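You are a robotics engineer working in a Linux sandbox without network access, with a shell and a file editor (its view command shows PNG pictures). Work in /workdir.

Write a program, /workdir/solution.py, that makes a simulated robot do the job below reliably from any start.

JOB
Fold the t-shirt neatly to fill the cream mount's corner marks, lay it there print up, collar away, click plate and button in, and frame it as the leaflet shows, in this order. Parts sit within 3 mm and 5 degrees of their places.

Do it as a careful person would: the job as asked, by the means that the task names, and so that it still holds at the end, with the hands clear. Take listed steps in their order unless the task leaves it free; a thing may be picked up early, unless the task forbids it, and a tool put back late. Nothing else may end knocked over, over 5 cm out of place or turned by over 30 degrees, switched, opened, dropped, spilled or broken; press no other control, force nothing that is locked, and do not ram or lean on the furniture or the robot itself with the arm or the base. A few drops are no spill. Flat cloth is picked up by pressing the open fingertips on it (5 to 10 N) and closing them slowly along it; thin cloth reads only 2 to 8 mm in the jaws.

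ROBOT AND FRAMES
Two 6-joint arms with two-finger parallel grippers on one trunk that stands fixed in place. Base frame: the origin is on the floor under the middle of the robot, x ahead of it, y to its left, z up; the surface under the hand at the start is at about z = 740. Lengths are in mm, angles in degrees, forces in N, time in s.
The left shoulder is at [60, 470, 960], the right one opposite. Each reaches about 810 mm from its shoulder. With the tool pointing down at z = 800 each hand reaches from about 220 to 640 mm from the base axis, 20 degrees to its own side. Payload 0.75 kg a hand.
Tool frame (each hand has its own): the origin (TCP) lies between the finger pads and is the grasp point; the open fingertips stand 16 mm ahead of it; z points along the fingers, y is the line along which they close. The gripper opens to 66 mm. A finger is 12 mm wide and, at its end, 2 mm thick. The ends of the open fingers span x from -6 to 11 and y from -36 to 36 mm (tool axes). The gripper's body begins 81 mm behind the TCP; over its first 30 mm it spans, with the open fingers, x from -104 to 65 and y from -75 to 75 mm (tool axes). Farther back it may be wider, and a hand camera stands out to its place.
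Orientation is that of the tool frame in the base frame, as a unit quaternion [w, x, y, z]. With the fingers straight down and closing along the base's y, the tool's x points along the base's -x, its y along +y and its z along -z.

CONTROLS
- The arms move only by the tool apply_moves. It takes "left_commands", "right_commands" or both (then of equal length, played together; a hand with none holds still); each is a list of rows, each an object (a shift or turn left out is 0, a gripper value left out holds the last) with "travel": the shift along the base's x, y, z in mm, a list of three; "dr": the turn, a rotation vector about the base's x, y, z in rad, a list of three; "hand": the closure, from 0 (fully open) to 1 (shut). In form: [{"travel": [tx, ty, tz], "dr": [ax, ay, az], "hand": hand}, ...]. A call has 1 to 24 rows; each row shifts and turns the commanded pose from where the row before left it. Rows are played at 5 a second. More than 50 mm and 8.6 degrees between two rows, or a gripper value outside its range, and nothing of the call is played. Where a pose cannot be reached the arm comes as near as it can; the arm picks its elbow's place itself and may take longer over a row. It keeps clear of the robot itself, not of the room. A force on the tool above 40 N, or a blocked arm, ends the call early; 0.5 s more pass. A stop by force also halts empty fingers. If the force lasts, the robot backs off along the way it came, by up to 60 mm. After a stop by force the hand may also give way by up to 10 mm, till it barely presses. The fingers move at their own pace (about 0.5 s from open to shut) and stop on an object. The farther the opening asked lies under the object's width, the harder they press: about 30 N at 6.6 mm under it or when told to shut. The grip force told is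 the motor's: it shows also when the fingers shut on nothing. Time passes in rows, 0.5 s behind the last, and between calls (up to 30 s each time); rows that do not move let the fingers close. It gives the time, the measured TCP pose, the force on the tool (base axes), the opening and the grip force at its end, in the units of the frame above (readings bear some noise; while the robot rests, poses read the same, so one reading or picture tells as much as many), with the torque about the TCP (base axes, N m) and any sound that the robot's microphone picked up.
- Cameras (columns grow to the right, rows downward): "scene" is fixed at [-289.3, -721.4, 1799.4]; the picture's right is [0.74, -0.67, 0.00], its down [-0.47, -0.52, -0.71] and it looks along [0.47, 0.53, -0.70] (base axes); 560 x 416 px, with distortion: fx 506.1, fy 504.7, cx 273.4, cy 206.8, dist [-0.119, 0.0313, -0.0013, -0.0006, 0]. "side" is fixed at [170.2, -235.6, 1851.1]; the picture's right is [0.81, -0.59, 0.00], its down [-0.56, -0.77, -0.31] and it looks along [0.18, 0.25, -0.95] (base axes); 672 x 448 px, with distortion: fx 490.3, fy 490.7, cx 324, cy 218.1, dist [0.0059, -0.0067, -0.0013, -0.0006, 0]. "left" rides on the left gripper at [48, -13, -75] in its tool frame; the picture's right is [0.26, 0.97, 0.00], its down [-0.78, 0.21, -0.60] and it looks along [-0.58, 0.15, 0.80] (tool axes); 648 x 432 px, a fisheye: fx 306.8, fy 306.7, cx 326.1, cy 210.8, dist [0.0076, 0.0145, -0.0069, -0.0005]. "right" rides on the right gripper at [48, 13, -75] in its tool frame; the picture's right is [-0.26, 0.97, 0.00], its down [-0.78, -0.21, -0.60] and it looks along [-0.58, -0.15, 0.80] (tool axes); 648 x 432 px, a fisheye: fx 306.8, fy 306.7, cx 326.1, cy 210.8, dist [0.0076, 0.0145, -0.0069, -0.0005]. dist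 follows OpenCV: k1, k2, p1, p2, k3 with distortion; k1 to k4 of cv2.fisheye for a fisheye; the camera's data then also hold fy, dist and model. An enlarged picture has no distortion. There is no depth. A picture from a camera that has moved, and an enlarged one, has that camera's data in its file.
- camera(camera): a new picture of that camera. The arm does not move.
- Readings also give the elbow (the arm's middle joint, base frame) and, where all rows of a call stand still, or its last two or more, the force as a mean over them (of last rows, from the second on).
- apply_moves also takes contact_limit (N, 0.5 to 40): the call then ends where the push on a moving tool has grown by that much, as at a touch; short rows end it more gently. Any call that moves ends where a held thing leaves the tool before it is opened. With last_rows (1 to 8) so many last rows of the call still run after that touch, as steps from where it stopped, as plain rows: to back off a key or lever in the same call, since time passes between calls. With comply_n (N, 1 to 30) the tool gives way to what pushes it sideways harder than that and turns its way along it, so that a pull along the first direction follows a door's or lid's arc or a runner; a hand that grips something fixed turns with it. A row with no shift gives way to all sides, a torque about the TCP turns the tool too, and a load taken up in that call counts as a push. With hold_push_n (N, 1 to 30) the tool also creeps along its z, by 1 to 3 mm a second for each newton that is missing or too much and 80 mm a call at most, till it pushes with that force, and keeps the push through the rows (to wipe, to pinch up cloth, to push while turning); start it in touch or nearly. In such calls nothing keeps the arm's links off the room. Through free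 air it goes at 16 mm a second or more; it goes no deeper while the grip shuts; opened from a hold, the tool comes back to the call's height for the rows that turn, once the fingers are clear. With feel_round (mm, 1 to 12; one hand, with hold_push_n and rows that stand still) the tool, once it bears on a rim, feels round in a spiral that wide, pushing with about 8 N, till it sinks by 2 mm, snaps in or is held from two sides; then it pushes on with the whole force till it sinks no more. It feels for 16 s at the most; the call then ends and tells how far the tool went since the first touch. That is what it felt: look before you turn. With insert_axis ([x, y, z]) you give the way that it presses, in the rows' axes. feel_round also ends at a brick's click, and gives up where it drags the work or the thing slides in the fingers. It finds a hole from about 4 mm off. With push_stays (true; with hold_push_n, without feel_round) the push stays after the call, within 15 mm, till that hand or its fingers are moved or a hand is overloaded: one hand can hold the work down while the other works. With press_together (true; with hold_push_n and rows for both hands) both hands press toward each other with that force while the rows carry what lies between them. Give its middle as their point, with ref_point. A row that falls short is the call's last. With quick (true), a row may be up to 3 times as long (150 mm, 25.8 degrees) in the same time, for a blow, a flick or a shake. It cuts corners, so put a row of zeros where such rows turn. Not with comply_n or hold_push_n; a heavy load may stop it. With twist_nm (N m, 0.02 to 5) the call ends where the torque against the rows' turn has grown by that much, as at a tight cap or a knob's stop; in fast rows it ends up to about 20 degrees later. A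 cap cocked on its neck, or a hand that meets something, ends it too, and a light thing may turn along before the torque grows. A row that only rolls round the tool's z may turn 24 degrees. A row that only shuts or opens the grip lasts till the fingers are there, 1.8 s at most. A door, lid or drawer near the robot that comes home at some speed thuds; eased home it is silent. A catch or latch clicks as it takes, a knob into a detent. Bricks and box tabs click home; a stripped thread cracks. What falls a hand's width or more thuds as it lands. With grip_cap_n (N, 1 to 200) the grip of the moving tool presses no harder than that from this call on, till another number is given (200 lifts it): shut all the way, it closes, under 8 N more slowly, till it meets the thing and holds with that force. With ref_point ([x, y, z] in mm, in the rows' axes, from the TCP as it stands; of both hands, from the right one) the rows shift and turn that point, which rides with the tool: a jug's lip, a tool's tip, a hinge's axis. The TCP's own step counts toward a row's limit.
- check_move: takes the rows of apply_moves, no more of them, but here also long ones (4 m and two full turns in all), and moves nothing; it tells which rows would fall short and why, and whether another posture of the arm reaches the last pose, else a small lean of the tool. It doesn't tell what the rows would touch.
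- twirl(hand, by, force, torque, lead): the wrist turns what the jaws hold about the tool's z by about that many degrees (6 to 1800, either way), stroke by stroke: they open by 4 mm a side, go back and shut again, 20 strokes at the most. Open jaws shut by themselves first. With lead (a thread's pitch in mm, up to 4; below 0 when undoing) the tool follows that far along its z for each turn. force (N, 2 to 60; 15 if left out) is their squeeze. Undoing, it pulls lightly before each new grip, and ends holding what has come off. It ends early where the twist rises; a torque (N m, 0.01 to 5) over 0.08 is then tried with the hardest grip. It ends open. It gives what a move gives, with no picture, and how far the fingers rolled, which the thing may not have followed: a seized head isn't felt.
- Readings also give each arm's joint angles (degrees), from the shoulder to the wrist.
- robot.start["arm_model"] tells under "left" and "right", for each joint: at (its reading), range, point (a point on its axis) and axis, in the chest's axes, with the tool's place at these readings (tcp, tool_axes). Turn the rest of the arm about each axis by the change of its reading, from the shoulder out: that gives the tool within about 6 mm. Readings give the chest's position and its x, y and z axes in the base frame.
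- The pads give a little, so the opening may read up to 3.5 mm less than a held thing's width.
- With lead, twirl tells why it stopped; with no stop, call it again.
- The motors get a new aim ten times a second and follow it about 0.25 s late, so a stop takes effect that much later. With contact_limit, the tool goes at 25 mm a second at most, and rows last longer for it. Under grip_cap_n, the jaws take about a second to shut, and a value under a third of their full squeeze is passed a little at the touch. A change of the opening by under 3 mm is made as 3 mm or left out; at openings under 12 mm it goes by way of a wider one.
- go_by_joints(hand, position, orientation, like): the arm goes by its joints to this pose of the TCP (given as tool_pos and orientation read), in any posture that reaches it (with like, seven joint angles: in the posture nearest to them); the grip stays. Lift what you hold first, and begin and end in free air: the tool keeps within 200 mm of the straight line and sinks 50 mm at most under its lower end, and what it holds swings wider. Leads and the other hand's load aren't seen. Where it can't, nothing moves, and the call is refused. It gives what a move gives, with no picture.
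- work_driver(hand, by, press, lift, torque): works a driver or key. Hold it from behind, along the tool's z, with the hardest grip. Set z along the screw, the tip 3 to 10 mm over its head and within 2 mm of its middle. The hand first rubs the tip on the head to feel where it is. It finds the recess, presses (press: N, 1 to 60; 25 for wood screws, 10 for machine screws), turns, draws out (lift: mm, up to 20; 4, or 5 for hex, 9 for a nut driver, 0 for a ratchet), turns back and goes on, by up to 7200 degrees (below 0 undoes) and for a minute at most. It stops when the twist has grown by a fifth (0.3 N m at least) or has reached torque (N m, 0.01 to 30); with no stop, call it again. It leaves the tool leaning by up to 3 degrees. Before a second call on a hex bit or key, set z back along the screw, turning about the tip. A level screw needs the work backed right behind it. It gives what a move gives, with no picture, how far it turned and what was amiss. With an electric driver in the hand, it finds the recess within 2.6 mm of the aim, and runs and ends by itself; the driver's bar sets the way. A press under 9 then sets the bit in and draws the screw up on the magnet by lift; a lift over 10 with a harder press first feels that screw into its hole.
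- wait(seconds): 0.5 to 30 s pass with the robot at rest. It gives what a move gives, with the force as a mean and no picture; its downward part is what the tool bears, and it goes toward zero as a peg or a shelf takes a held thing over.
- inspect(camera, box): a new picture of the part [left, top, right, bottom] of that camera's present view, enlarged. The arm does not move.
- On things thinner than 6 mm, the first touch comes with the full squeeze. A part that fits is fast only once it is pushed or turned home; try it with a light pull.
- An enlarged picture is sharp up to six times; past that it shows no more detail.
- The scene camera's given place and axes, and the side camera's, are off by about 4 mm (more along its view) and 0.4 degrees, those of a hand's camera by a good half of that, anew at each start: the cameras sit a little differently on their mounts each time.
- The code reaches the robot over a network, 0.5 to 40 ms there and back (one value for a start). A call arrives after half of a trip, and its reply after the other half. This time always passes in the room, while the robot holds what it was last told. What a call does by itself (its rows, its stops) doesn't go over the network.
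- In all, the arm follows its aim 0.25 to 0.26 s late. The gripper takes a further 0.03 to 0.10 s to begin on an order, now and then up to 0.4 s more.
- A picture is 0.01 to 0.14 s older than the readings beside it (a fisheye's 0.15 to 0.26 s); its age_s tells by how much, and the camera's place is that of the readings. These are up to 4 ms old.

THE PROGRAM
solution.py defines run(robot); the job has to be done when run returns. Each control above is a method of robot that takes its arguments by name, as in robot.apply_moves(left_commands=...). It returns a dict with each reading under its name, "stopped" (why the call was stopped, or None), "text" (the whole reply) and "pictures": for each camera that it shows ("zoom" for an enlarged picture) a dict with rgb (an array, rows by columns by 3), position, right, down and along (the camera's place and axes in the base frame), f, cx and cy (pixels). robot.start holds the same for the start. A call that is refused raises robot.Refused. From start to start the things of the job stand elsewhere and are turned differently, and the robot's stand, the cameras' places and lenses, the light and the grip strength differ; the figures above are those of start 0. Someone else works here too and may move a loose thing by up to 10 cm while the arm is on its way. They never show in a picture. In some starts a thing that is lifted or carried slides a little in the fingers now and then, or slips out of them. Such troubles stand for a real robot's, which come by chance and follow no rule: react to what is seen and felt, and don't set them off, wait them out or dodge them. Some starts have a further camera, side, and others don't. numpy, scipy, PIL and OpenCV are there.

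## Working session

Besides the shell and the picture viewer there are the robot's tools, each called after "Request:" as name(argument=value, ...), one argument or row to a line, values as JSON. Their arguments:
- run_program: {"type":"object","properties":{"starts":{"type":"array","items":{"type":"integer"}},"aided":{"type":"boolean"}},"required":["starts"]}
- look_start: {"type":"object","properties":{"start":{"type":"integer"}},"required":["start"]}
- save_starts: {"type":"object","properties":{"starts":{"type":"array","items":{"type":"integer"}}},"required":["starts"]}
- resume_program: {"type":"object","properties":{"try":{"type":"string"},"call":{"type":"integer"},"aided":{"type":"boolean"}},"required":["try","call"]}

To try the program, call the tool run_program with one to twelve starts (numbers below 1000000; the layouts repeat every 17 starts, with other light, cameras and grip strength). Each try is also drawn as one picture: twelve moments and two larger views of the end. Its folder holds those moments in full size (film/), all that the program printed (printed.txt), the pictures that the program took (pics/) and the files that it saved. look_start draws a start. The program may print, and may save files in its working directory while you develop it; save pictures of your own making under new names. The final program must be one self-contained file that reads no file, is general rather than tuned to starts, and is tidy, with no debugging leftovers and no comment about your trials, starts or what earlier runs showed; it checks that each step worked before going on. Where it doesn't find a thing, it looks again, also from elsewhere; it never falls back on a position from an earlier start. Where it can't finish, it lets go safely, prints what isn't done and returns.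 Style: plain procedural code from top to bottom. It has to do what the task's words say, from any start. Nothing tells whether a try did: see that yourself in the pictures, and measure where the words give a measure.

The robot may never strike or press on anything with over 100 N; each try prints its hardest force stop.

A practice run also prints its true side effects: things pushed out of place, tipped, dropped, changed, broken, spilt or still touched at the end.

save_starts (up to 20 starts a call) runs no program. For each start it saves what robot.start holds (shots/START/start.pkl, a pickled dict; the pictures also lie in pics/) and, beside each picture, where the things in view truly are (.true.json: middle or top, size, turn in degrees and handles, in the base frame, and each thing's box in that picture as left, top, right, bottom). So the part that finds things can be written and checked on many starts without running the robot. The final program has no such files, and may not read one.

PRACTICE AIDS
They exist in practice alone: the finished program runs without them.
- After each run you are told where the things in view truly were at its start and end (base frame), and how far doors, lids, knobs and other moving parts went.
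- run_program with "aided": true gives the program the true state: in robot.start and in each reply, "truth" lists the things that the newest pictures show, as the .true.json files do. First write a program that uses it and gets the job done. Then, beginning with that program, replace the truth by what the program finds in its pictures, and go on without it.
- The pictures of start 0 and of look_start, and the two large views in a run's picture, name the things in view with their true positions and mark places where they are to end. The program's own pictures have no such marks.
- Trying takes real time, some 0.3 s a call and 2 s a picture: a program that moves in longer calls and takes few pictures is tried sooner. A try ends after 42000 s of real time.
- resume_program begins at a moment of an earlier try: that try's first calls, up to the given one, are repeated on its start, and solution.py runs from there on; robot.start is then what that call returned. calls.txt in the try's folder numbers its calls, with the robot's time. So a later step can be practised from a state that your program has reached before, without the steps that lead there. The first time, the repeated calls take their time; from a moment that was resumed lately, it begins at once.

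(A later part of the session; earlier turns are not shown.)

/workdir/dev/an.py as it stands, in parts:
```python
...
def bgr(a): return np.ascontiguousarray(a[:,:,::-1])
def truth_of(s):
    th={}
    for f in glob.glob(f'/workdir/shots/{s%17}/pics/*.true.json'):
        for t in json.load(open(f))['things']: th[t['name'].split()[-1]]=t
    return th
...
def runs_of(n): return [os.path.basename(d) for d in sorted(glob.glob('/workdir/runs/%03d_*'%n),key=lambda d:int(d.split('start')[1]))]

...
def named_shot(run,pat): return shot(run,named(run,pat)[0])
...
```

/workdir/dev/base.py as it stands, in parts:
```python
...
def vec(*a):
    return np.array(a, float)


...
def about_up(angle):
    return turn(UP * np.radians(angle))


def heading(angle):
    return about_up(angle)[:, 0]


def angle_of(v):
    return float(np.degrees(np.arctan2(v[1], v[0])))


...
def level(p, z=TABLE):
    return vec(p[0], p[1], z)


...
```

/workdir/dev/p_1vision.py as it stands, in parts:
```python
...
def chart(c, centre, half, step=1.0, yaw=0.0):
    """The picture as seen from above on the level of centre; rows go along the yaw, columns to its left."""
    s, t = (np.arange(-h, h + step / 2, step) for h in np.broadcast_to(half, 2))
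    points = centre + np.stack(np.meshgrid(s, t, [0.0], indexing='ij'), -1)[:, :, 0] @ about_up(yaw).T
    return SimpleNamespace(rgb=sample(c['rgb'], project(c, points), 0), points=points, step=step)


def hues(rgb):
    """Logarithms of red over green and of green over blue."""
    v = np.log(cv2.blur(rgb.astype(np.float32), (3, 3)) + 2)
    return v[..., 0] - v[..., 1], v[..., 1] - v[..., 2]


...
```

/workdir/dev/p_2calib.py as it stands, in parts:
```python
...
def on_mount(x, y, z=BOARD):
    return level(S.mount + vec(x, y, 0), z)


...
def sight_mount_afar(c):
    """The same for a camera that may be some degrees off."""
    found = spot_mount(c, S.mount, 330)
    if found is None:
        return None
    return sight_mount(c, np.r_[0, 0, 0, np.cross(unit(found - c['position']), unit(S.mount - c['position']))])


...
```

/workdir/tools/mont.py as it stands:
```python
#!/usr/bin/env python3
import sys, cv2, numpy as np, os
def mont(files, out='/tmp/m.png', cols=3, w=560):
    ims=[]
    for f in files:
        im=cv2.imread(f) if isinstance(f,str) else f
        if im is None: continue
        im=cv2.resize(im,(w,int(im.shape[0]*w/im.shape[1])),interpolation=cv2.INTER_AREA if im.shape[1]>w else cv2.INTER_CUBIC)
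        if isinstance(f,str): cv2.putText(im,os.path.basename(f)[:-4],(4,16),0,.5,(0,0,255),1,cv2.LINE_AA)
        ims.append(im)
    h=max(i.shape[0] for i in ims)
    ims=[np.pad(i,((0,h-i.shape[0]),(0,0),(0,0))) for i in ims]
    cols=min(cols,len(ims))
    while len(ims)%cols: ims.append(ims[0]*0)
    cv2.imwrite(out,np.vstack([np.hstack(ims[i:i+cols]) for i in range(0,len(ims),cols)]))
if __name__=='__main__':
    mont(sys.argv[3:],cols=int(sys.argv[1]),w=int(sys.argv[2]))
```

```bash
cd /workdir; cat old/x_common.py
```

```text
def park():
    go_both((way([250,480,1020],attitude(0),speed=245),way([250,-480,1020],attitude(0),speed=245)))
def flat(P,z=TABLE): return vec(P[0],P[1],z)
def pinch(h,P,yaw,opening=36,z=TABLE,lean=(0,0)):
    P=flat(P,z); R=within_reach(h,P-6*UP,attitude(yaw,lean))
    go(h,way(P+[0,0,70],R,opening,speed=245),way(P+[0,0,15]),way(P+[0,0,-6],speed=60))
    go(h,way(rows=1),way(opening=0,rows=5),way(rows=1),hold_push_n=7)
    say('pinch',h,P,tip_of(h),gap(h)); return R
def shift_part(k,to):
    t=S.truth[k]; P=flat(t['centre'],748); yaw=nearest(t['yaw'],bearing('right',P)) if k=='plate' else 30
    go('right',way(P+[0,0,100],attitude(yaw),45,speed=245),way(P,speed=120),way(rows=2),way(opening=0),way(P+[0,0,80]),way(flat(to,830),attitude(0),speed=245),way(flat(to,760),speed=150),way(flat(to,746),speed=40),way(rows=3),way(opening=45,rows=2),way(rows=1),way(flat(to,900)))
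def let_go(hs,opening=30,back=(0,0,0)):
    legs=[{h:way(opening=opening) for h in hs},{h:way(rows=1) for h in hs}]
    at={h:S.cmd[h][0]+TIP*S.cmd[h][1][:,2] for h in hs}
    sg={'left':vec(1,1,1),'right':vec(1,-1,1)}
    legs+=[{h:way(at[h]-35*S.cmd[h][1][:,2]+sg[h]*back,speed=120) for h in hs},{h:way(at[h]-35*S.cmd[h][1][:,2]+sg[h]*back+60*UP) for h in hs}]
    play(plan(legs))

def at(h): return S.cmd[h][0]+TIP*S.cmd[h][1][:,2]
SG={'left':1,'right':-1}
def spread(yc=25,x0=315):
    t=shirt(); B=np.array(t['own_corners'][1])+[8,5,0]
    pinch('left',B,0)
    go('left',way(flat(B,770)+[-10,0,0]),way(flat(B,780)+[-50,50,0],attitude(0,(0,-20))))
    t=shirt(); A=np.array(t['own_corners'][0])+[-8,6,-10]
    go('right',way(A+[0,0,100],within_reach('right',A,attitude(70)),30,speed=245),way(A+[0,0,20]),way(A,speed=60),way(opening=0),way(A+[0,0,50]))
    def both(x,z,w=122,lean=1,**k): return (way([x,yc+w,z],attitude(0,(20*lean,-20*lean)),**k),way([x,yc-w,z],attitude(0,(20*lean,20*lean)),**k))
    go_both(both(450,950,90),both(480,1130),both(600,1100),both(610,1070),both(520,950,lean=.6),both(430,840,lean=.2),both(x0+15,765,lean=0),both(x0,752,lean=0,speed=60),both(x0,752,lean=0,rows=2))
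def axes_of():
    t=shirt(); c=np.array(t['own_corners']); o=flat(c[:2].mean(0)); u=unit(flat(t['neck'])-o)
    return o,u,np.cross(UP,u)
def arc(a,b,height,n=6,**k):
    return [way(a+(b-a)*(1-np.cos(t))/2+UP*height*np.sin(t),**k) for t in np.linspace(0,np.pi,n+1)[1:]]
def carry(to,heights,n=6,R={},speed=120):
    arcs={h:arc(at(h),to[h],heights[h],n,speed=speed) for h in to}
    for h in R:
        R0=S.cmd[h][1]
        for i,w in enumerate(arcs[h]): w.R=turn((i+1)/n*rotvec(R[h]@R0.T))@R0
    play(plan([{h:arcs[h][i] for h in to} for i in range(n)]+[{h:way(rows=2) for h in to}]))
def aside(h): go(h,way([300,SG[h]*400,900],attitude(0),speed=245))
def run_no(): return int(os.path.basename(os.getcwd()).split('_')[0])
def true_mount(): layout_truth(); return vec(*S.truth['holder']['centre'][:2],749)+[177.4,0,0]
def quick_fix():
    import importlib.util
    g={}; src=open('/tmp/pnp.py').read().split("if __name__")[0]; exec(src,g)
    S.fix={k:np.zeros(6) for k in S.cams}; S.M=true_mount()
    x=g['fit'](view('side',S.M,170),S.M,np.zeros(6)); S.fix['side']=x[0]; say('fix',x[:4])
def look(name,centre=(460,30,745),half=230,z=745):
    c=view('side',centre,half); cv2.imwrite('v_%03d_%s_side.png'%(robot.n,name),c['rgb'][:,:,::-1]); return cloth_outline(c,z)
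def box_of(L,toward=0):
    (cx,cy),(a,b),ang=cv2.minAreaRect(L[:,:2].astype(np.float32)); ang=nearest(ang,toward,90)
    u=heading(ang); w=np.cross(UP,u); s,t=L@u,L@w
    o=u*(s.min()+s.max())/2+w*(t.min()+t.max())/2+TABLE*UP
    say('box',o,'ang %.1f size %.0f %.0f fill %.2f'%(ang,np.ptp(s),np.ptp(t),cv2.contourArea(L[:,:2].astype(np.float32))/np.ptp(s)/np.ptp(t))); return o,u,w,np.ptp(s),np.ptp(t)
def pinch_many(T,opening=36,rows=2,push=7,z=4):
    R={h:within_reach(h,P-3*UP,Rh) for h,(P,Rh) in T.items()}
    play(plan([{h:way(T[h][0]+60*UP,R[h],opening,speed=245) for h in T},{h:way(T[h][0]+20*UP) for h in T},{h:way(T[h][0]+z*UP,speed=80) for h in T}]))
    play(plan([{h:way(rows=3) for h in T},{h:way(opening=0,rows=rows) for h in T}]),hold_push_n=push)
    say('pinch',[(h,T[h][0],tip_of(h),gap(h)) for h in T])
def scoop_pose(h,E,out,tilt,opening,outside):
    """Fingertip middle and attitude with the outer finger on the table just outside the edge point E."""
    yaw=nearest(np.degrees(np.arctan2(out[1],out[0]))-90,bearing(h,E))
    R=within_reach(h,E,attitude(yaw,-tilt*out[:2])); y=R[:,1]*np.sign(R[:,1]@out)
    return R,y
def scoop(T,tilt=25,opening=44,outside=10,slide=0,steps=2,press=4,z=TABLE):
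    G={h:scoop_pose(h,E,out,tilt,opening,outside) for h,(E,out) in T.items()}
    def w(h,op,dist,dz,**k):
        (E,out),(R,y)=T[h],G[h]; return way(flat(E,z)+out*dist+y*(-op/2)+UP*dz,R,op,**k)
    legs=[{h:w(h,opening,outside,60,speed=245) for h in T},{h:w(h,opening,outside,15) for h in T},{h:w(h,opening,outside,-press,speed=60) for h in T},{h:way(rows=1) for h in T}]
    legs+=[{h:w(h,opening*(1-s),outside-s*(outside+slide),-press) for h in T} for s in np.arange(1,steps+1)/steps]
    play(plan(legs)); say('scoop',[(h,T[h][0],tip_of(h),gap(h),force(h)) for h in T])
def nip(T,opening=24,push=7,z=12,steps=2):
    R={h:within_reach(h,P,Rh) for h,(P,Rh) in T.items()}
    play(plan([{h:way(T[h][0]+60*UP,R[h],opening,speed=245) for h in T},{h:way(T[h][0]+(z+12)*UP) for h in T},{h:way(T[h][0]+z*UP,speed=60) for h in T}]))
    play(plan([{h:way(rows=4) for h in T}]),hold_push_n=push)
    play(plan([{h:way(opening=12,rows=steps) for h in T},{h:way(opening=0) for h in T}]),hold_push_n=push)
    say('nip',[(h,T[h][0],tip_of(h),gap(h)) for h in T])
```

```bash
cd /workdir; tail -n 45 solution.py; cat runs/030_start221/log.txt | cut -c1-220 | tail -n 50; cat shots/0/pics/000_side.true.json | head -c 3500
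```

```text
    return vec(az, up - ELBOW_SET, np.degrees(fore) - up + ELBOW_SET, roll, pitch, spin, spare)
def body_points(tip, R, opening):
    op = opening / 2; P = []
    for lo, hi in (((-25, -77, -100), (25, 77, -65)), ((-110, -27, -135), (-45, 27, -92)), ((42, -25, -92), (67, 25, -68)), ((-35, -35, -230), (35, 35, -100)), ((-27, -op - 26, -62), (27, op + 26, -50)), ((-6, -op - 2, 14), (8, op + 2, 16))):
        P.append(np.stack(np.meshgrid(*[np.linspace(a, b, max(2, int((b - a) / 14) + 1)) for a, b in zip(lo, hi)]), -1).reshape(-1, 3))
    return np.vstack(P) @ R.T + tip - TIP * R[:, 2]
_plan = plan
def plan(legs):
    from scipy.spatial import cKDTree
    steps = _plan(legs); worst = 999; told = set()
    for i, st in enumerate(steps):
        for h, (tip, R, g) in st.items():
            q = angles(h, tip - TIP * R[:, 2], R)
            if h not in told and not (q[6] > -1 and 12 < q[4] < 125 and abs(q[5]) < 173 and abs(q[3]) < 100 and q[2] < 172): say('UNREACHABLE', h, i, tip, q); told.add(h)
        both = [st.get(h) or (*S.aim[h], S.opening[h]) for h in HANDS]
        if norm(both[0][0] - both[1][0]) < 330:
            d = cKDTree(body_points(*both[0])).query(body_points(*both[1]))[0].min()
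            if d < worst: worst, k = d, i
    if worst < 22: say('CLOSE', round(worst), 'row', k)
    return steps
def run(r):
    dev_begin(r); layout_truth()
    _s=solve_errors
    def se(s):
        say([x[0][0]+str(len(x[3])) for x in s],[x[3] for x in s if len(x[3])==3])
        pickle.dump((s,S.mount),open('sight.pkl','wb')); _s(s)
    globals()['solve_errors']=se
    calibrate()
    say('CAL',S.mount-(vec(*S.truth['holder']['centre'][:2],749)+[177,5,0]),round(S.mount_yaw,2),*[np.degrees(S.joint_error[h]) for h in HANDS],*[S.lens_error[h][:3] for h in S.lens_error])
    keep('all',picture('side')); keep('allscene',picture('scene'))
    snap('work',(480,S.mount[1]+150,745),330); snap('workleft',(480,S.mount[1]+600,745),300)
    T=S.truth
    snap('heap',T['t-shirt']['centre'],130); snap('heapscene',T['t-shirt']['centre'],130,'scene')
    for k in ('plate','button'): snap(k,T[k]['centre'],55)
    snap('frame',T['frame']['centre'],210)
    for k in ('plate','button'):
        P=level(T[k]['centre'],815); yaw=nearest(T[k]['yaw'],bearing('right',P)) if k=='plate' else bearing('right',P)
        R=within_reach('right',P,attitude(yaw))
        go('right',way(P+60*UP,R,45),way(P)); settle({'right':(P,R)}); keep('h'+k,picture('right'))
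        go('right',way(P+60*UP))
    P=level(T['t-shirt']['own_corners'][0],860); go('right',way(P-[30,30,0],attitude(50)),way()); keep('hheap',picture('right'))
    go('right',way(on_mount(-119,0,900),attitude(90)),way(on_mount(-119,0,790)));  settle({'right':(on_mount(-119,0,790),attitude(90))}); keep('hholes',picture('right'))
    go('right',rest('right'))
    F=T['frame']; c=vec(*F['centre']); e=heading(nearest(F['yaw'],bearing('left',c))); P=level(c-103*e,840); yaw=nearest(angle_of(e)+90,bearing('left',P))
    go('left',way(P+60*UP,attitude(yaw),45),way(P),way()); keep('hframe',picture('left')); done()
#2 camera {'camera': 'side'} real 1.1/5
#3 inspect {'camera': 'side', 'box': [163, 185, 421, 448]} real 0.7/5
#4 inspect {'camera': 'scene', 'box': [229, 209, 392, 326]} real 0.5/6
#5 apply_moves {'right_commands': 10} real 3.9/10 t=5.8 | r [250.9, -256.3, 922.1] F[-6, -6, -3] g66.0
#6 camera {'camera': 'right'} real 1.9/12
#7 apply_moves {'right_commands': 11} real 3.2/15 t=8.6 | r [379.5, -362.7, 931.3] F[-9, -2, -2] g66.0
#8 camera {'camera': 'right'} real 0.9/16
#9 apply_moves {'right_commands': 22} real 6.2/22 t=13.6 | r [420.6, -54.7, 957.3] F[-14, -17, -6] g66.0
#10 apply_moves {'right_commands': 1} real 1.0/23 t=14.3 | r [420.8, -54.5, 957.5] F[-15, -17, -4] g66.0
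#11 camera {'camera': 'right'} real 1.6/25
#12 apply_moves {'right_commands': 14} real 3.8/29 t=17.8 | r [167.6, -635.0, 1041.8] F[-3, 5, -5] g66.0
#13 apply_moves {'left_commands': 16} real 4.4/33 t=21.5 | l [369.6, 50.4, 990.8] F[-11, 16, -6] g66.0
#14 camera {'camera': 'left'} real 1.3/34
#15 apply_moves {'left_commands': 4} real 1.6/36 t=23.1 | l [468.0, 59.0, 929.7] F[-11, 10, -2] g66.0
#16 camera {'camera': 'left'} real 0.8/37
#17 apply_moves {'left_commands': 5} real 1.6/39 t=24.6 | l [327.4, -10.0, 908.7] F[11, -18, 0] g66.0
#18 camera {'camera': 'left'} real 0.8/39
#19 apply_moves {'left_commands': 5} real 1.9/41 t=26.4 | l [366.6, 46.2, 1059.9] F[-5, 3, 0] g66.0
#20 camera {'camera': 'left'} real 0.9/42
#21 apply_moves {'left_commands': 15} real 4.3/46 t=30.2 | l [168.6, 634.8, 1045.6] F[-2, -4, -5] g66.0
['s6', 'r6', 'r6', 'r6', 'r3', 'l6', 'l6', 'l6', 'l3'] [array([-0.8,  0.5,  3.9]), array([-1.5,  1.2,  3.6])]
CAL [-1.1  1.1  0. ] -0.13 [-1.9  0.7 -0.7  4.3 -0.8  1.2] [-0.2  0.1 -0.2  0.6  0.4  1.5] [0. 0. 0.] [-1.1  0.3  3.5] [-1.4  1.1  3.4] [-0.2  2.5 -3.6]
#22 camera {'camera': 'side'} real 0.8/47
#23 camera {'camera': 'scene'} real 0.5/48
#24 inspect {'camera': 'side', 'box': [153, 89, 575, 448]} real 0.5/48
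#25 inspect {'camera': 'side', 'box': [318, 0, 672, 338]} real 0.5/49
#26 inspect {'camera': 'side', 'box': [315, 156, 480, 320]} real 0.5/49
#27 inspect {'camera': 'scene', 'box': [241, 174, 334, 234]} real 0.4/50
#28 inspect {'camera': 'side', 'box': [186, 280, 258, 353]} real 0.5/50
#29 inspect {'camera': 'side', 'box': [275, 200, 345, 268]} real 0.6/51
#30 inspect {'camera': 'side', 'box': [358, 10, 615, 256]} real 0.5/52
#31 apply_moves {'right_commands': 14} real 4.1/56 t=33.8 | r [310.2, -366.0, 819.9] F[2, 0, 4] g46.8
#32 apply_moves {'right_commands': 1} real 0.8/56 t=34.5 | r [306.8, -364.3, 813.4] F[0, 0, 3] g46.8
#33 camera {'camera': 'right'} real 1.2/58
#34 apply_moves {'right_commands': 2} real 1.1/59 t=35.5 | r [302.4, -366.9, 870.7] F[-1, 0, -6] g46.8
#35 apply_moves {'right_commands': 8} real 2.7/61 t=37.6 | r [310.1, -103.7, 817.4] F[2, 1, 4] g46.8
#36 apply_moves {'right_commands': 1} real 0.9/62 t=38.3 | r [307.8, -104.8, 809.9] F[-6, -9, 1] g46.8
#37 apply_moves {'right_commands': 1} real 0.9/63 t=39.0 | r [309.8, -101.7, 812.9] F[-4, -8, 0] g46.8
#38 apply_moves {'right_commands': 1} real 1.0/64 t=39.7 | r [311.2, -99.1, 814.8] F[-3, -5, 1] g46.8
#39 camera {'camera': 'right'} real 0.9/65
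#40 apply_moves {'right_commands': 2} real 1.2/66 t=40.7 | r [304.8, -107.8, 860.7] F[-1, 0, -6] g46.8
#41 apply_moves {'right_commands': 5} real 1.9/68 t=42.3 | r [460.4, -62.9, 853.2] F[-16, -16, -1] g46.8
#42 camera {'camera': 'right'} real 0.9/69
#43 apply_moves {'right_commands': 9} real 2.7/72 t=44.6 | r [290.5, -247.9, 795.4] F[2, 3, 4] g46.8
#44 apply_moves {'right_commands': 1} real 0.8/73 t=45.4 | r [286.8, -252.4, 785.7] F[-5, -7, 2] g46.8
#45 apply_moves {'right_commands': 1} real 1.0/74 t=46.2 | r [289.8, -247.6, 788.4] F[-2, -4, 0] g46.8
#46 camera {'camera': 'right'} real 1.3/75
#47 apply_moves {'right_commands': 15} real 3.7/79 t=49.7 | r [169.6, -638.5, 1037.7] F[-3, 4, -5] g46.8
#48 apply_moves {'left_commands': 19} real 4.6/83 t=54.0 | l [316.2, 382.9, 843.5] F[1, 1, 3] g45.9
#49 camera {'camera': 'left'} real 1.2/85
{"time_s": 0.0, "things": [{"name": "yellow baby t-shirt", "centre": [451.0, 34.0, 763.0], "corners": [[342.0, 16.0, 748.0], [488.0, -45.0, 742.0], [536.0, 66.0, 748.0], [453.0, 142.0, 743.0]], "top_z": 810.0, "own_corners": [[493.0, -27.0, 775.0], [345.0, 9.0, 742.0], [461.0, 131.0, 741.0], [516.0, -15.0, 767.0]], "lies_open": 0.25, "neck": [504.0, -27.0, 742.0], "box": [322, 170, 391, 251]}, {"name": "open box frame", "centre": [417.0, 362.0, 764.0], "size": [221.0, 301.0, 48.0], "yaw": -8.0, "tilt": 0, "foot_top_z": [740.0, 788.0], "box": [198, 43, 332, 177]}, {"name": "keepsake plate", "centre": [308.0, -364.0, 749.0], "size": [64.0, 20.0, 17.0], "yaw": -121.0, "tilt": 3, "foot_top_z": [739.0, 759.0], "box": [407, 369, 421, 402]}, {"name": "keepsake button", "centre": [310.0, -100.0, 748.0], "size": [24.0, 24.0, 17.0], "yaw": 101.0, "tilt": 0, "foot_top_z": [740.0, 757.0], "box": [336, 284, 345, 291]}, {"name": "peg holder", "centre":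 [233.0, -252.0, 744.0], "size": [160.0, 24.0, 9.0], "yaw": -90.0, "tilt": 0, "foot_top_z": [740.0, 749.0], "box": [328, 330, 361, 382]}]}
```

View /workdir/start0/pics/000_side.png

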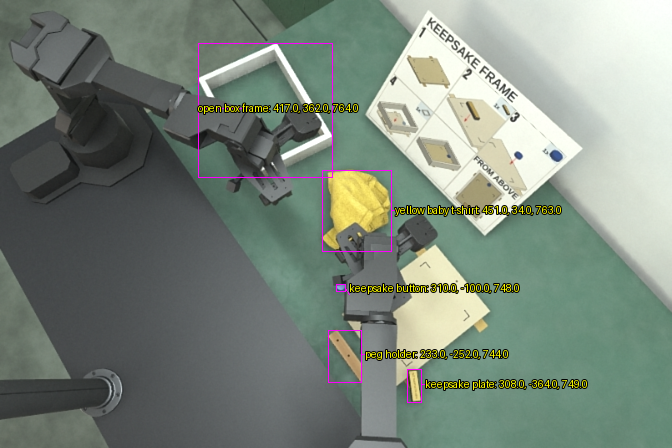

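```bash
cd /workdir; tools/o 30 all 150,900,-750,750 3 2.6; python3 -c "
import cv2; print(cv2.imread('/tmp/m.png').shape)"
```

```text
(1152, 1731, 3)
```

View /tmp/m.png

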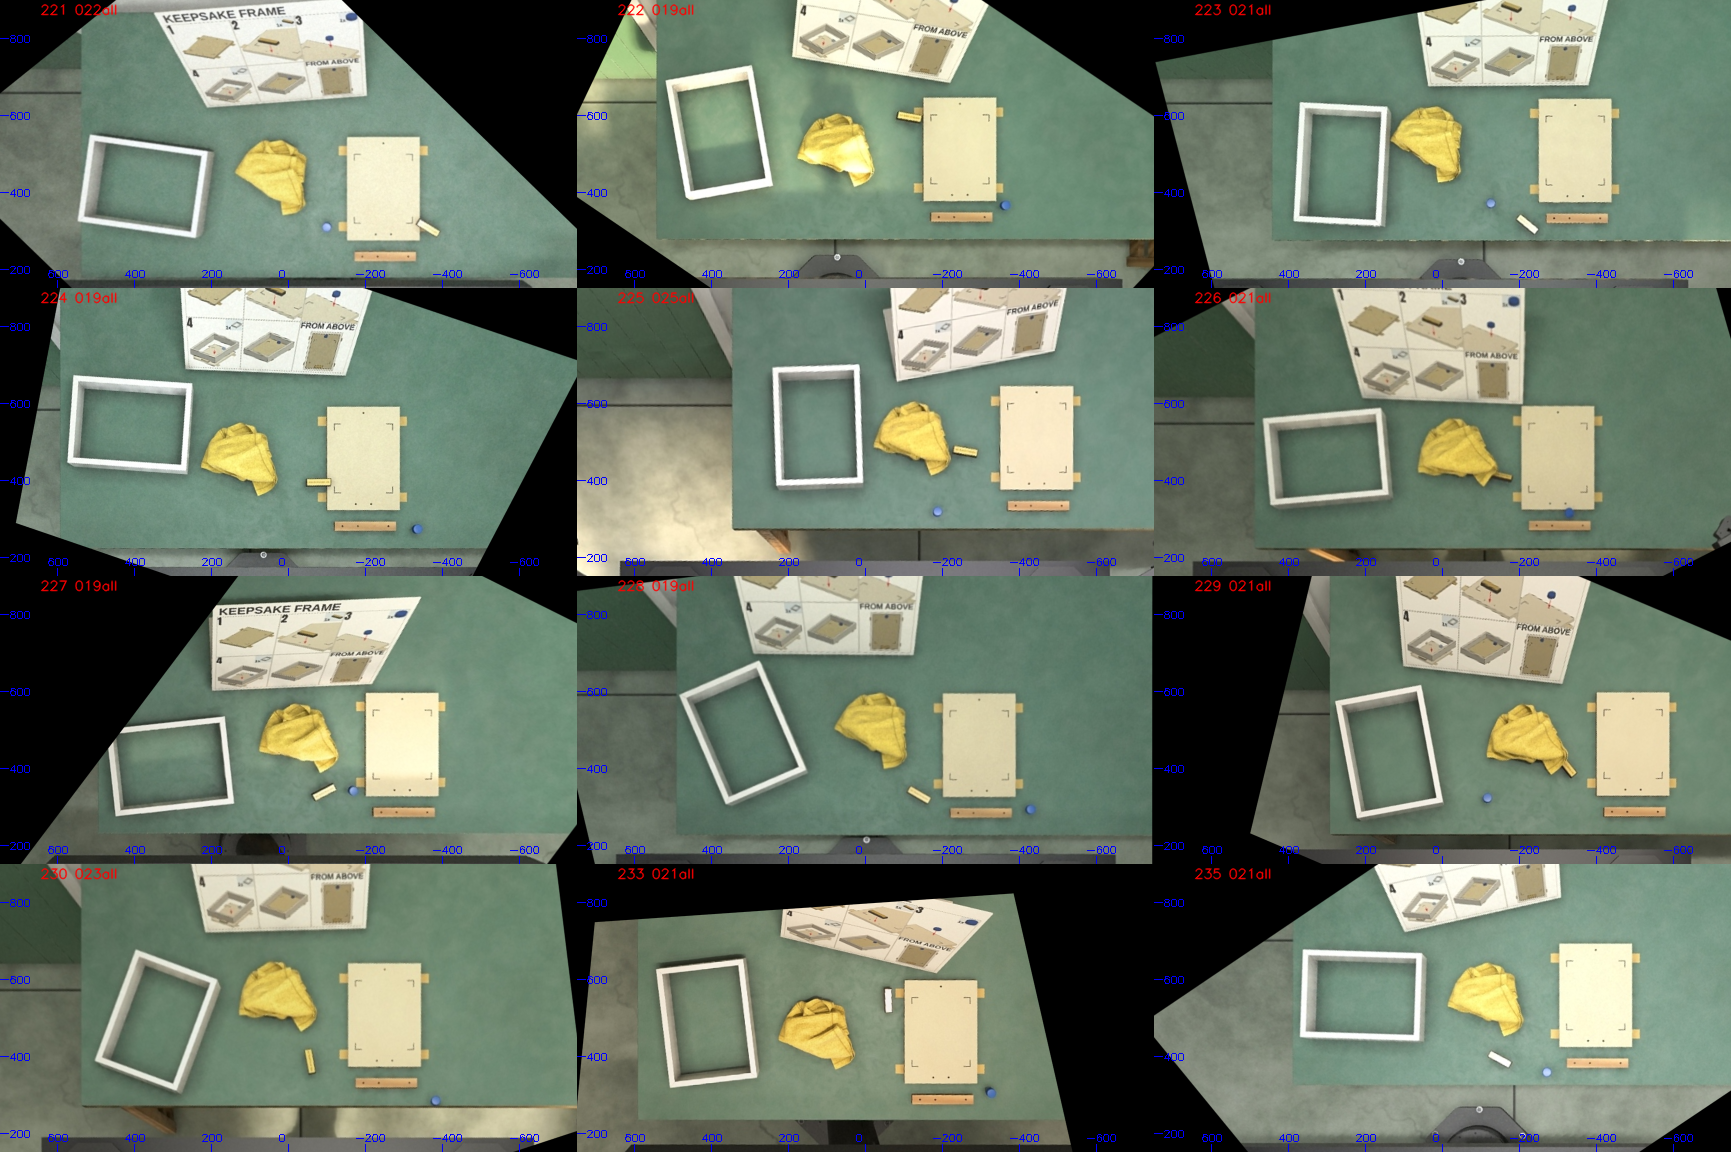

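```bash
cd /workdir; tools/v 30 plate 6 280; cp /tmp/m.png /tmp/m1.png; tools/v 30 hplate 4 430; cp /tmp/m.png /tmp/m2.png; ls /tmp/*.png /workdir/pics | head -40
```

```text
/tmp/a.png
/tmp/b.png
/tmp/m.png
/tmp/m1.png
/tmp/m2.png
/tmp/o.png

/workdir/pics:
```

View /tmp/m1.png

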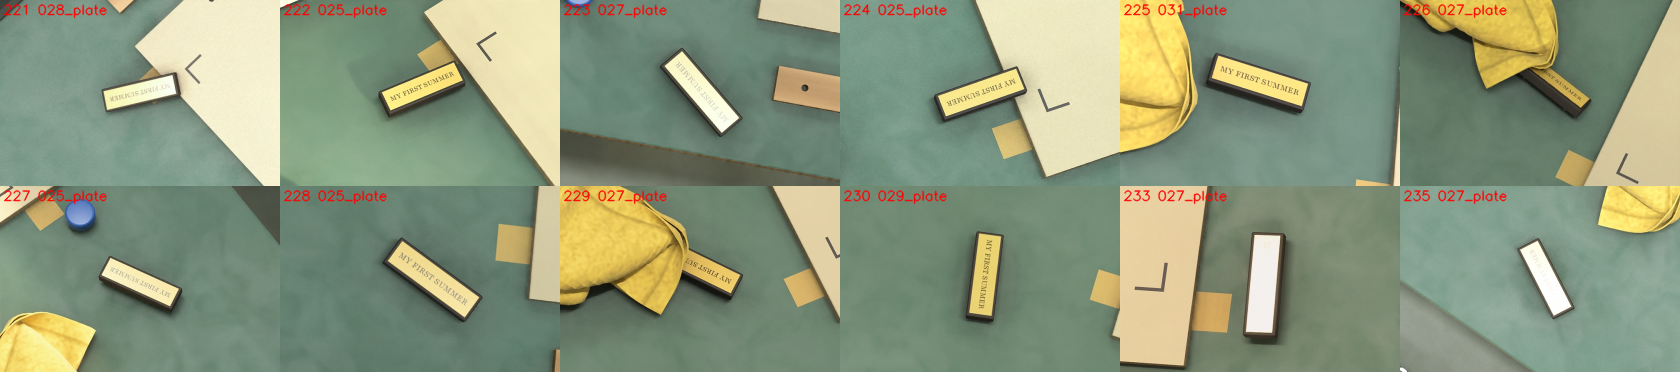

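View /tmp/m2.png

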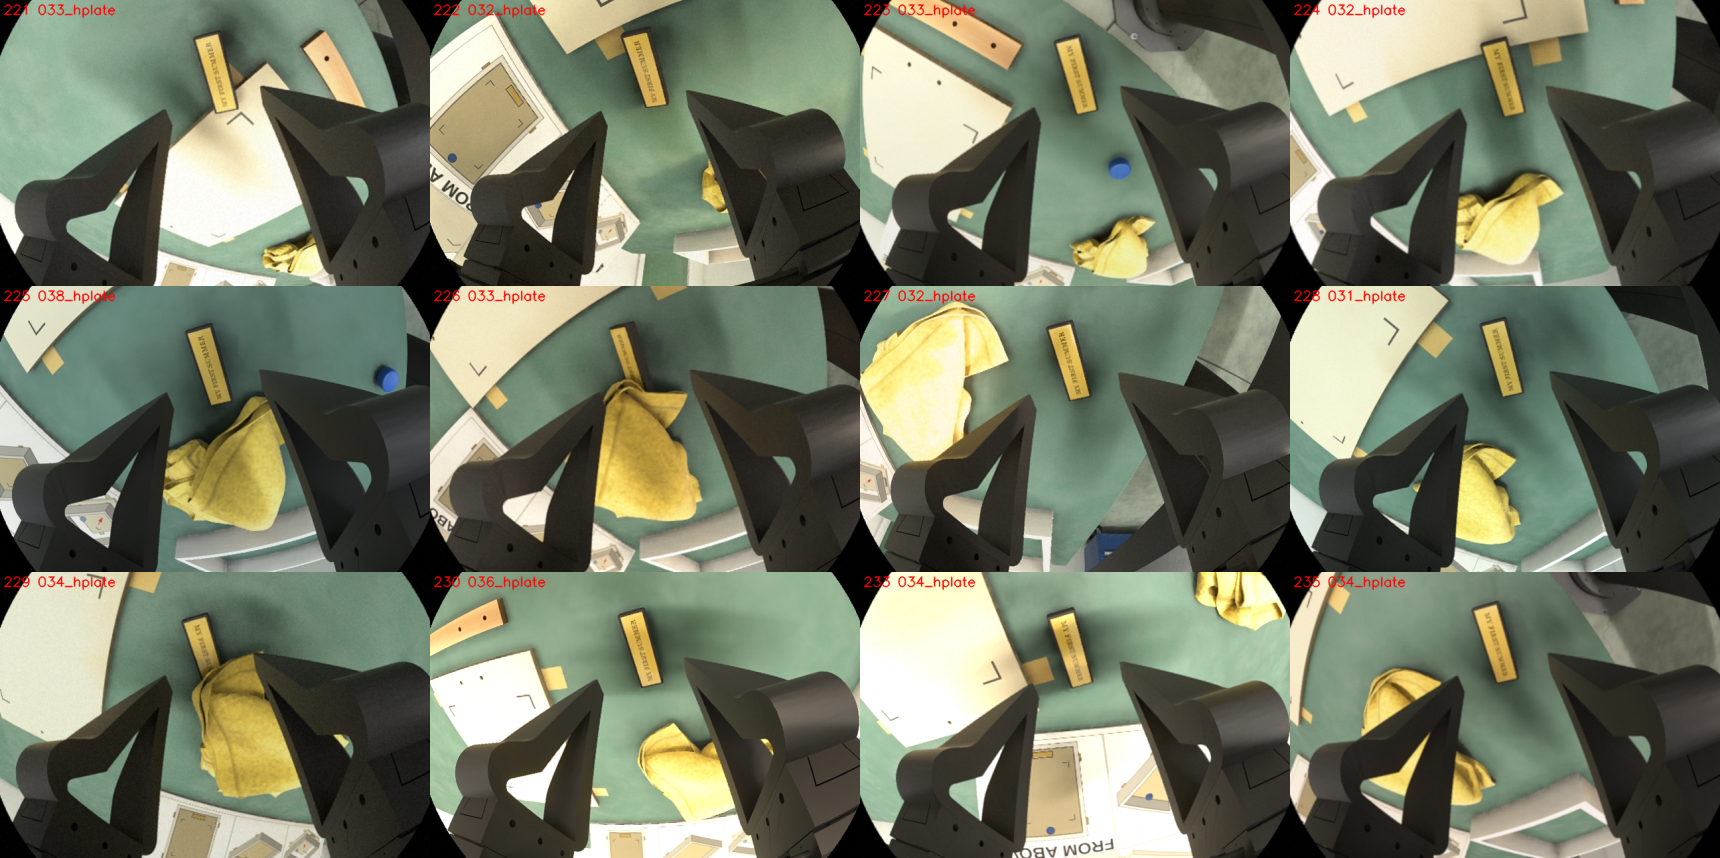

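```bash
cd /workdir; cat > /tmp/t.py <<'E'
exec(open('/workdir/dev/an.py').read())
ims=[]
for run in runs_of(30):
    s=int(run.split('start')[1]); T=truth_of(s); P=vec(*T['button']['centre'][:2],755)
    for nm in ('button','hbutton'):
        c=named_shot(run,nm); m=chart(c,P,25,0.3); im=bgr(m.rgb[::-1,::-1]); cv2.putText(im,'%d t%d'%(s,T['button']['tilt']),(2,12),0,.4,(0,0,255),1); ims.append(im)
mont(ims,cols=8,w=ims[0].shape[1],out='/tmp/m1.png')
for s in range(17):
    T=truth_of(s); M=vec(*T['holder']['centre'][:2])+[177,5]
    print(s,M,*[(k,(vec(*T[k]['centre'][:2])-M).round().tolist(),T[k]['yaw'],T[k]['tilt']) for k in ('plate','button','frame') if k in T],'B',(vec(*T['t-shirt']['own_corners'][1][:2])-M).round().tolist())
E
python3 /tmp/t.py; tools/v 30 hholes 3 500 221,222,226; cp /tmp/m.png /tmp/m2.png
```

```text
0 [ 410. -247.] ('plate', [-102.0, -117.0], -121.0, 3) ('button', [-100.0, 147.0], 101.0, 0) ('frame', [7.0, 609.0], -8.0, 0) B [-65.0, 256.0]
1 [ 510. -248.] ('plate', [83.0, 134.0], -100.0, 0) ('button', [-147.0, -117.0], 170.0, 0) ('frame', [36.0, 624.0], -80.0, 0) B [-93.0, 270.0]
2 [ 510. -348.] ('plate', [-193.0, 126.0], 51.0, 0) ('button', [-139.0, 221.0], -29.0, 0) ('frame', [-44.0, 601.0], -93.0, 0) B [-80.0, 352.0]
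3 [ 460. -198.] ('plate', [-64.0, 119.0], 90.0, 3) ('button', [-185.0, -139.0], -88.0, 0) ('frame', [81.0, 603.0], -4.0, 0) B [-93.0, 270.0]
4 [ 510. -448.] ('plate', [-37.0, 188.0], -100.0, 0) ('button', [-193.0, 260.0], -140.0, 0) ('frame', [19.0, 568.0], 92.0, 0) B [-93.0, 270.0]
5 [ 460. -298.] ('plate', [-51.0, 152.0], -103.0, 38) ('button', [-142.0, -29.0], 86.0, 33) ('frame', [-10.0, 592.0], 5.0, 0) B [-69.0, 188.0]
6 [ 460. -298.] ('plate', [-124.0, 206.0], -62.0, 0) ('button', [-120.0, 130.0], 50.0, 0) ('frame', [-53.0, 605.0], 6.0, 0) B [-68.0, 209.0]
7 [ 460. -297.] ('plate', [-131.0, 157.0], -120.0, 0) ('button', [-168.0, -133.0], 155.0, 0) ('frame', [24.0, 608.0], -67.0, 0) B [-57.0, 242.0]
8 [ 460. -498.] ('plate', [-59.0, 175.0], 39.0, 1) ('button', [-142.0, 381.0], 48.0, 0) ('frame', [-32.0, 632.0], 101.0, 0) B [-74.0, 209.0]
9 [ 510. -248.] ('plate', [-123.0, 195.0], -170.0, 0) ('button', [-224.0, -132.0], -54.0, 0) ('frame', [-28.0, 585.0], 70.0, 0) B [-36.0, 214.0]
10 [ 510. -247.] ('plate', [-139.0, 132.0], 132.0, 0) ('button', [5.0, 149.0], 111.0, 0) ('frame', [36.0, 588.0], -75.0, 0) B [-93.0, 270.0]
11 [ 510. -248.] ('plate', [36.0, 131.0], 103.0, 0) ('button', [-167.0, 111.0], 35.0, 0) ('frame', [35.0, 613.0], 120.0, 0) B [-93.0, 270.0]
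12 [ 460. -197.] ('plate', [83.0, 138.0], 2.0, 0) ('button', [-158.0, -130.0], -3.0, 0) ('frame', [31.0, 603.0], 97.0, 0) B [-93.0, 270.0]
13 [ 460. -298.] ('plate', [-98.0, 113.0], -11.0, 0) ('button', [-154.0, 224.0], -168.0, 0) ('frame', [1.0, 558.0], -87.0, 0) B [-93.0, 270.0]
14 [ 560. -398.] ('plate', [-167.0, 250.0], 61.0, 0) ('button', [-201.0, 128.0], 39.0, 0) ('frame', [-7.0, 598.0], -2.0, 0) B [-102.0, 234.0]
15 [ 460. -298.] ('plate', [-174.0, 265.0], -102.0, 0) ('button', [-160.0, 169.0], 156.0, 0) ('frame', [55.0, 617.0], -91.0, 0) B [-51.0, 214.0]
16 [ 510. -247.] ('plate', [5.0, 147.0], 8.0, 0) ('button', [-174.0, -128.0], 160.0, 0) ('frame', [46.0, 577.0], 105.0, 0) B [-93.0, 270.0]
```

View /tmp/m1.png

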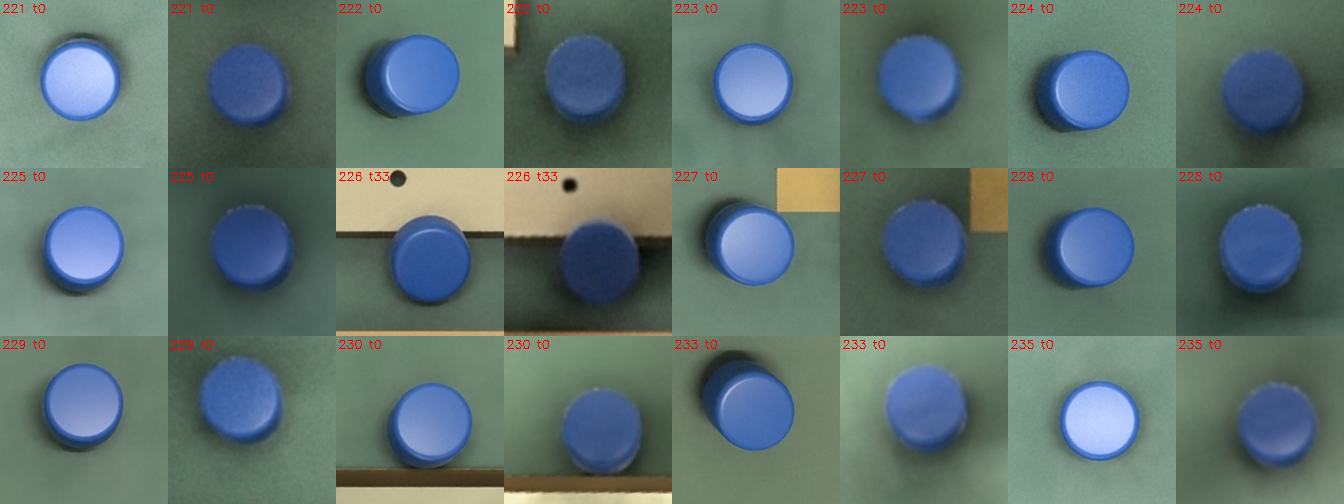

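View /tmp/m2.png

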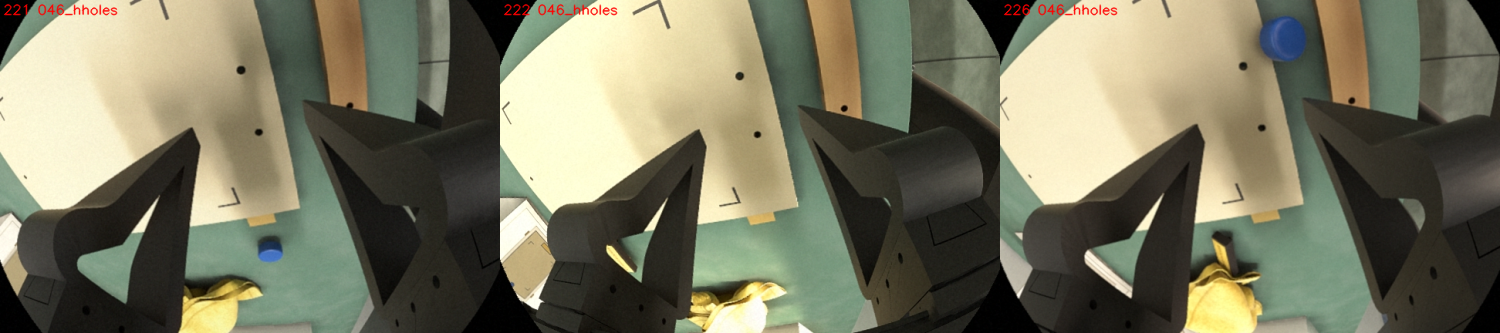

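```bash
cd /workdir; cat > /tmp/t.py <<'E'
exec(open('/workdir/dev/an.py').read())
np.set_printoptions(precision=2)
def hs(c,P,h=2):
    m=chart(c,P,h,1); r,w=hues(m.rgb); return np.array([np.median(r),np.median(w),np.median(m.rgb[...,1])])
for run in runs_of(30):
    s=int(run.split('start')[1]); T=truth_of(s)
    for nm in ('all','allscene'):
        c=named_shot(run,nm); m=chart(c,on_mount(-30,300,740),(170,450),4); r,w=hues(m.rgb); g=(r<-0.1)&(m.rgb[...,1]>20)
        F=T['frame']; e=heading(F['yaw']); fp=[level(vec(*F['centre'])+sg*103*e,788) for sg in (1,-1)]
        print(s,nm[:4],'table red',np.percentile(r[g],[2,50,98]),'warm',np.percentile(w[g],[2,50,98]),'mount',hs(c,on_mount(0,0)),'frame',hs(c,fp[0]),'shirt',hs(c,vec(*T['t-shirt']['centre']),20),'btn',hs(c,level(T['button']['centre'],757),4)[:2])
E
python3 /tmp/t.py
```

```text
221 all table red [-0.25 -0.2  -0.12] warm [0.09 0.12 0.15] mount [  0.02   0.13 243.  ] frame [ -0.02  -0.   251.  ] shirt [  0.09   0.68 220.  ] btn [-0.14 -0.23]
221 alls table red [-0.23 -0.19 -0.11] warm [0.12 0.16 0.21] mount [  0.05   0.16 204.  ] frame [  0.02   0.06 180.  ] shirt [  0.18   0.79 177.  ] btn [0.03 0.07]
222 all table red [-0.26 -0.21 -0.13] warm [0.15 0.19 0.25] mount [  0.04   0.22 234.  ] frame [  0.  -0. 255.] shirt [  0.05   0.71 240.  ] btn [-0.4  -0.41]
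222 alls table red [-0.21 -0.16 -0.1 ] warm [0.16 0.2  0.26] mount [  0.09   0.24 230.  ] frame [  0.01   0.04 251.  ] shirt [  0.12   0.73 222.  ] btn [-0.34 -0.26]
223 all table red [-0.28 -0.23 -0.12] warm [0.1  0.14 0.18] mount [  0.04   0.19 228.  ] frame [ -0.01   0.01 254.  ] shirt [  0.09   0.73 222.  ] btn [-0.19 -0.27]
223 alls table red [-0.25 -0.21 -0.12] warm [0.13 0.16 0.2 ] mount [  0.07   0.21 223.  ] frame [  0.01   0.06 251.  ] shirt [  0.15   0.77 207.  ] btn [-0.48 -0.51]
224 all table red [-0.28 -0.25 -0.14] warm [0.1  0.13 0.17] mount [  0.03   0.17 234.  ] frame [  0.   0. 254.] shirt [  0.06   0.67 233.  ] btn [-0.41 -0.47]
224 alls table red [-0.28 -0.24 -0.13] warm [0.12 0.15 0.2 ] mount [  0.04   0.19 223.  ] frame [ -0.01   0.04 246.  ] shirt [  0.09   0.7  221.  ] btn [-0.18 -0.28]
225 all table red [-0.24 -0.2  -0.13] warm [0.08 0.1  0.14] mount [  0.07   0.16 234.  ] frame [  0.     0.01 255.  ] shirt [  0.09   0.71 230.  ] btn [-0.18 -0.32]
225 alls table red [-0.25 -0.21 -0.12] warm [0.09 0.12 0.18] mount [  0.06   0.18 210.  ] frame [  0.01   0.02 227.  ] shirt [  0.13   0.74 190.  ] btn [-0.39 -0.46]
226 all table red [-0.25 -0.22 -0.13] warm [0.14 0.17 0.21] mount [  0.06   0.23 205.  ] frame [  0.02   0.07 223.  ] shirt [  0.14   0.84 197.  ] btn [-0.45 -0.52]
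226 alls table red [-0.25 -0.21 -0.12] warm [0.11 0.14 0.21] mount [  0.07   0.2  213.  ] frame [  0.02   0.06 229.  ] shirt [  0.13   0.78 206.  ] btn [-0.32 -0.46]
227 all table red [-0.24 -0.19 -0.12] warm [0.12 0.15 0.19] mount [  0.02   0.17 249.  ] frame [  0.01   0.04 232.  ] shirt [  0.13   0.81 199.  ] btn [-0.21 -0.31]
227 alls table red [-0.28 -0.24 -0.12] warm [0.13 0.17 0.22] mount [  0.02   0.2  250.  ] frame [  0.     0.07 243.  ] shirt [  0.07   0.66 235.  ] btn [-0.04  0.09]
228 all table red [-0.28 -0.24 -0.13] warm [0.11 0.14 0.18] mount [  0.04   0.2  210.  ] frame [ -0.01   0.04 238.  ] shirt [  0.12   0.8  202.  ] btn [-0.34 -0.43]
228 alls table red [-0.28 -0.25 -0.11] warm [0.1  0.15 0.26] mount [  0.03   0.21 221.  ] frame [ -0.02   0.05 254.  ] shirt [  0.1    0.78 210.  ] btn [-0.44 -0.37]
229 all table red [-0.21 -0.19 -0.12] warm [0.14 0.17 0.2 ] mount [  0.07   0.22 220.  ] frame [  0.03   0.06 230.  ] shirt [  0.13   0.75 211.  ] btn [-0.13 -0.26]
229 alls table red [-0.22 -0.18 -0.11] warm [0.11 0.14 0.19] mount [  0.02   0.15 237.  ] frame [ -0.     0.01 245.  ] shirt [  0.1    0.71 215.  ] btn [-0.34 -0.37]
230 all table red [-0.24 -0.2  -0.12] warm [0.16 0.18 0.22] mount [  0.04   0.21 222.  ] frame [ -0.01   0.06 230.  ] shirt [  0.09   0.72 212.  ] btn [-0.22 -0.33]
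230 alls table red [-0.24 -0.2  -0.11] warm [0.17 0.19 0.25] mount [  0.06   0.22 223.  ] frame [ -0.01   0.07 241.  ] shirt [  0.12   0.77 210.  ] btn [-0.2  -0.32]
233 all table red [-0.17 -0.13 -0.1 ] warm [0.18 0.2  0.22] mount [  0.08   0.23 221.  ] frame [  0.04   0.06 234.  ] shirt [  0.17   0.79 200.  ] btn [-0.38 -0.43]
233 alls table red [-0.19 -0.16 -0.11] warm [0.2  0.23 0.27] mount [  0.05   0.25 241.  ] frame [  0.01   0.08 252.  ] shirt [  0.1    0.71 229.  ] btn [-0.34 -0.28]
235 all table red [-0.24 -0.2  -0.12] warm [0.1  0.12 0.15] mount [  0.     0.15 254.  ] frame [  0.01  -0.   253.  ] shirt [  0.05   0.63 241.  ] btn [-0.11 -0.16]
235 alls table red [-0.27 -0.23 -0.11] warm [0.09 0.12 0.19] mount [  0.     0.13 254.  ] frame [  0.     0.01 255.  ] shirt [  0.04   0.64 242.  ] btn [-0.49 -0.5 ]
```

```bash
cd /workdir; cat > /tmp/t.py <<'E'
exec(open('/workdir/dev/an.py').read())
ims=[]
for run in runs_of(30)[:8]:
    s=int(run.split('start')[1]); T=truth_of(s)['t-shirt']; P=vec(*T['centre'][:2],742)
    c=named_shot(run,'heap'); m=chart(c,P,125,0.6); im=bgr(m.rgb[::-1,::-1])
    for k,q in zip('ABCD',T['own_corners']):
        q=vec(*q); e=c['position']; q=e+(q-e)*(742-e[2])/(q[2]-e[2]); uv=(int((P[1]+125-q[1])/.6),int((P[0]+125-q[0])/.6))
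        cv2.circle(im,uv,3,(0,0,255),-1); cv2.putText(im,k,(uv[0]+4,uv[1]),0,.5,(0,0,255),1)
    cv2.putText(im,'%d'%s,(2,12),0,.4,(0,0,255),1); ims.append(im)
mont(ims,cols=4,w=ims[0].shape[1])
for s in range(17):
    T=truth_of(s)['t-shirt']; A,B,C,D=map(np.array,T['own_corners']); R=about_up(angle_of(C-B)); print(s,round(angle_of(C-B)),(C-B)@R,(A-B)@R,A[2],B[2])
E
python3 /tmp/t.py
```

```text
0 46 [168.3  -0.   -1. ] [  75.9 -132.1   33. ] 775.0 742.0
1 61 [167.5   0.   -1. ] [  76.2 -131.5   33. ] 775.0 742.0
2 46 [167.6   0.   -1. ] [  75.  -131.7   33. ] 775.0 742.0
3 61 [167.5   0.   -1. ] [  76.2 -131.5   33. ] 775.0 742.0
4 61 [167.5   0.   -1. ] [  76.2 -131.5   33. ] 775.0 742.0
5 76 [177.5  -0.  -11. ] [  76.4 -129.1   22. ] 774.0 752.0
6 68 [167.9   0.   -1. ] [  74.9 -131.6   33. ] 775.0 742.0
7 49 [167.3   0.   -1. ] [  74.7 -131.2   33. ] 775.0 742.0
8 73 [174.9  -0.   -4. ] [  78.7 -131.6   29. ] 774.0 745.0
9 72 [167.9  -0.   -1. ] [  74.5 -131.6   33. ] 775.0 742.0
10 61 [167.5   0.   -1. ] [  75.3 -132.    33. ] 775.0 742.0
11 61 [167.5   0.   -1. ] [  76.2 -131.5   33. ] 775.0 742.0
12 61 [167.5   0.   -1. ] [  75.3 -132.    33. ] 775.0 742.0
13 61 [167.5   0.   -1. ] [  76.2 -131.5   33. ] 775.0 742.0
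14 60 [168.1   0.   -1. ] [  74.6 -131.3   33. ] 775.0 742.0
15 65 [167.8   0.   -1. ] [  74.8 -131.7   33. ] 775.0 742.0
16 61 [167.5   0.   -1. ] [  75.3 -132.    33. ] 775.0 742.0
```

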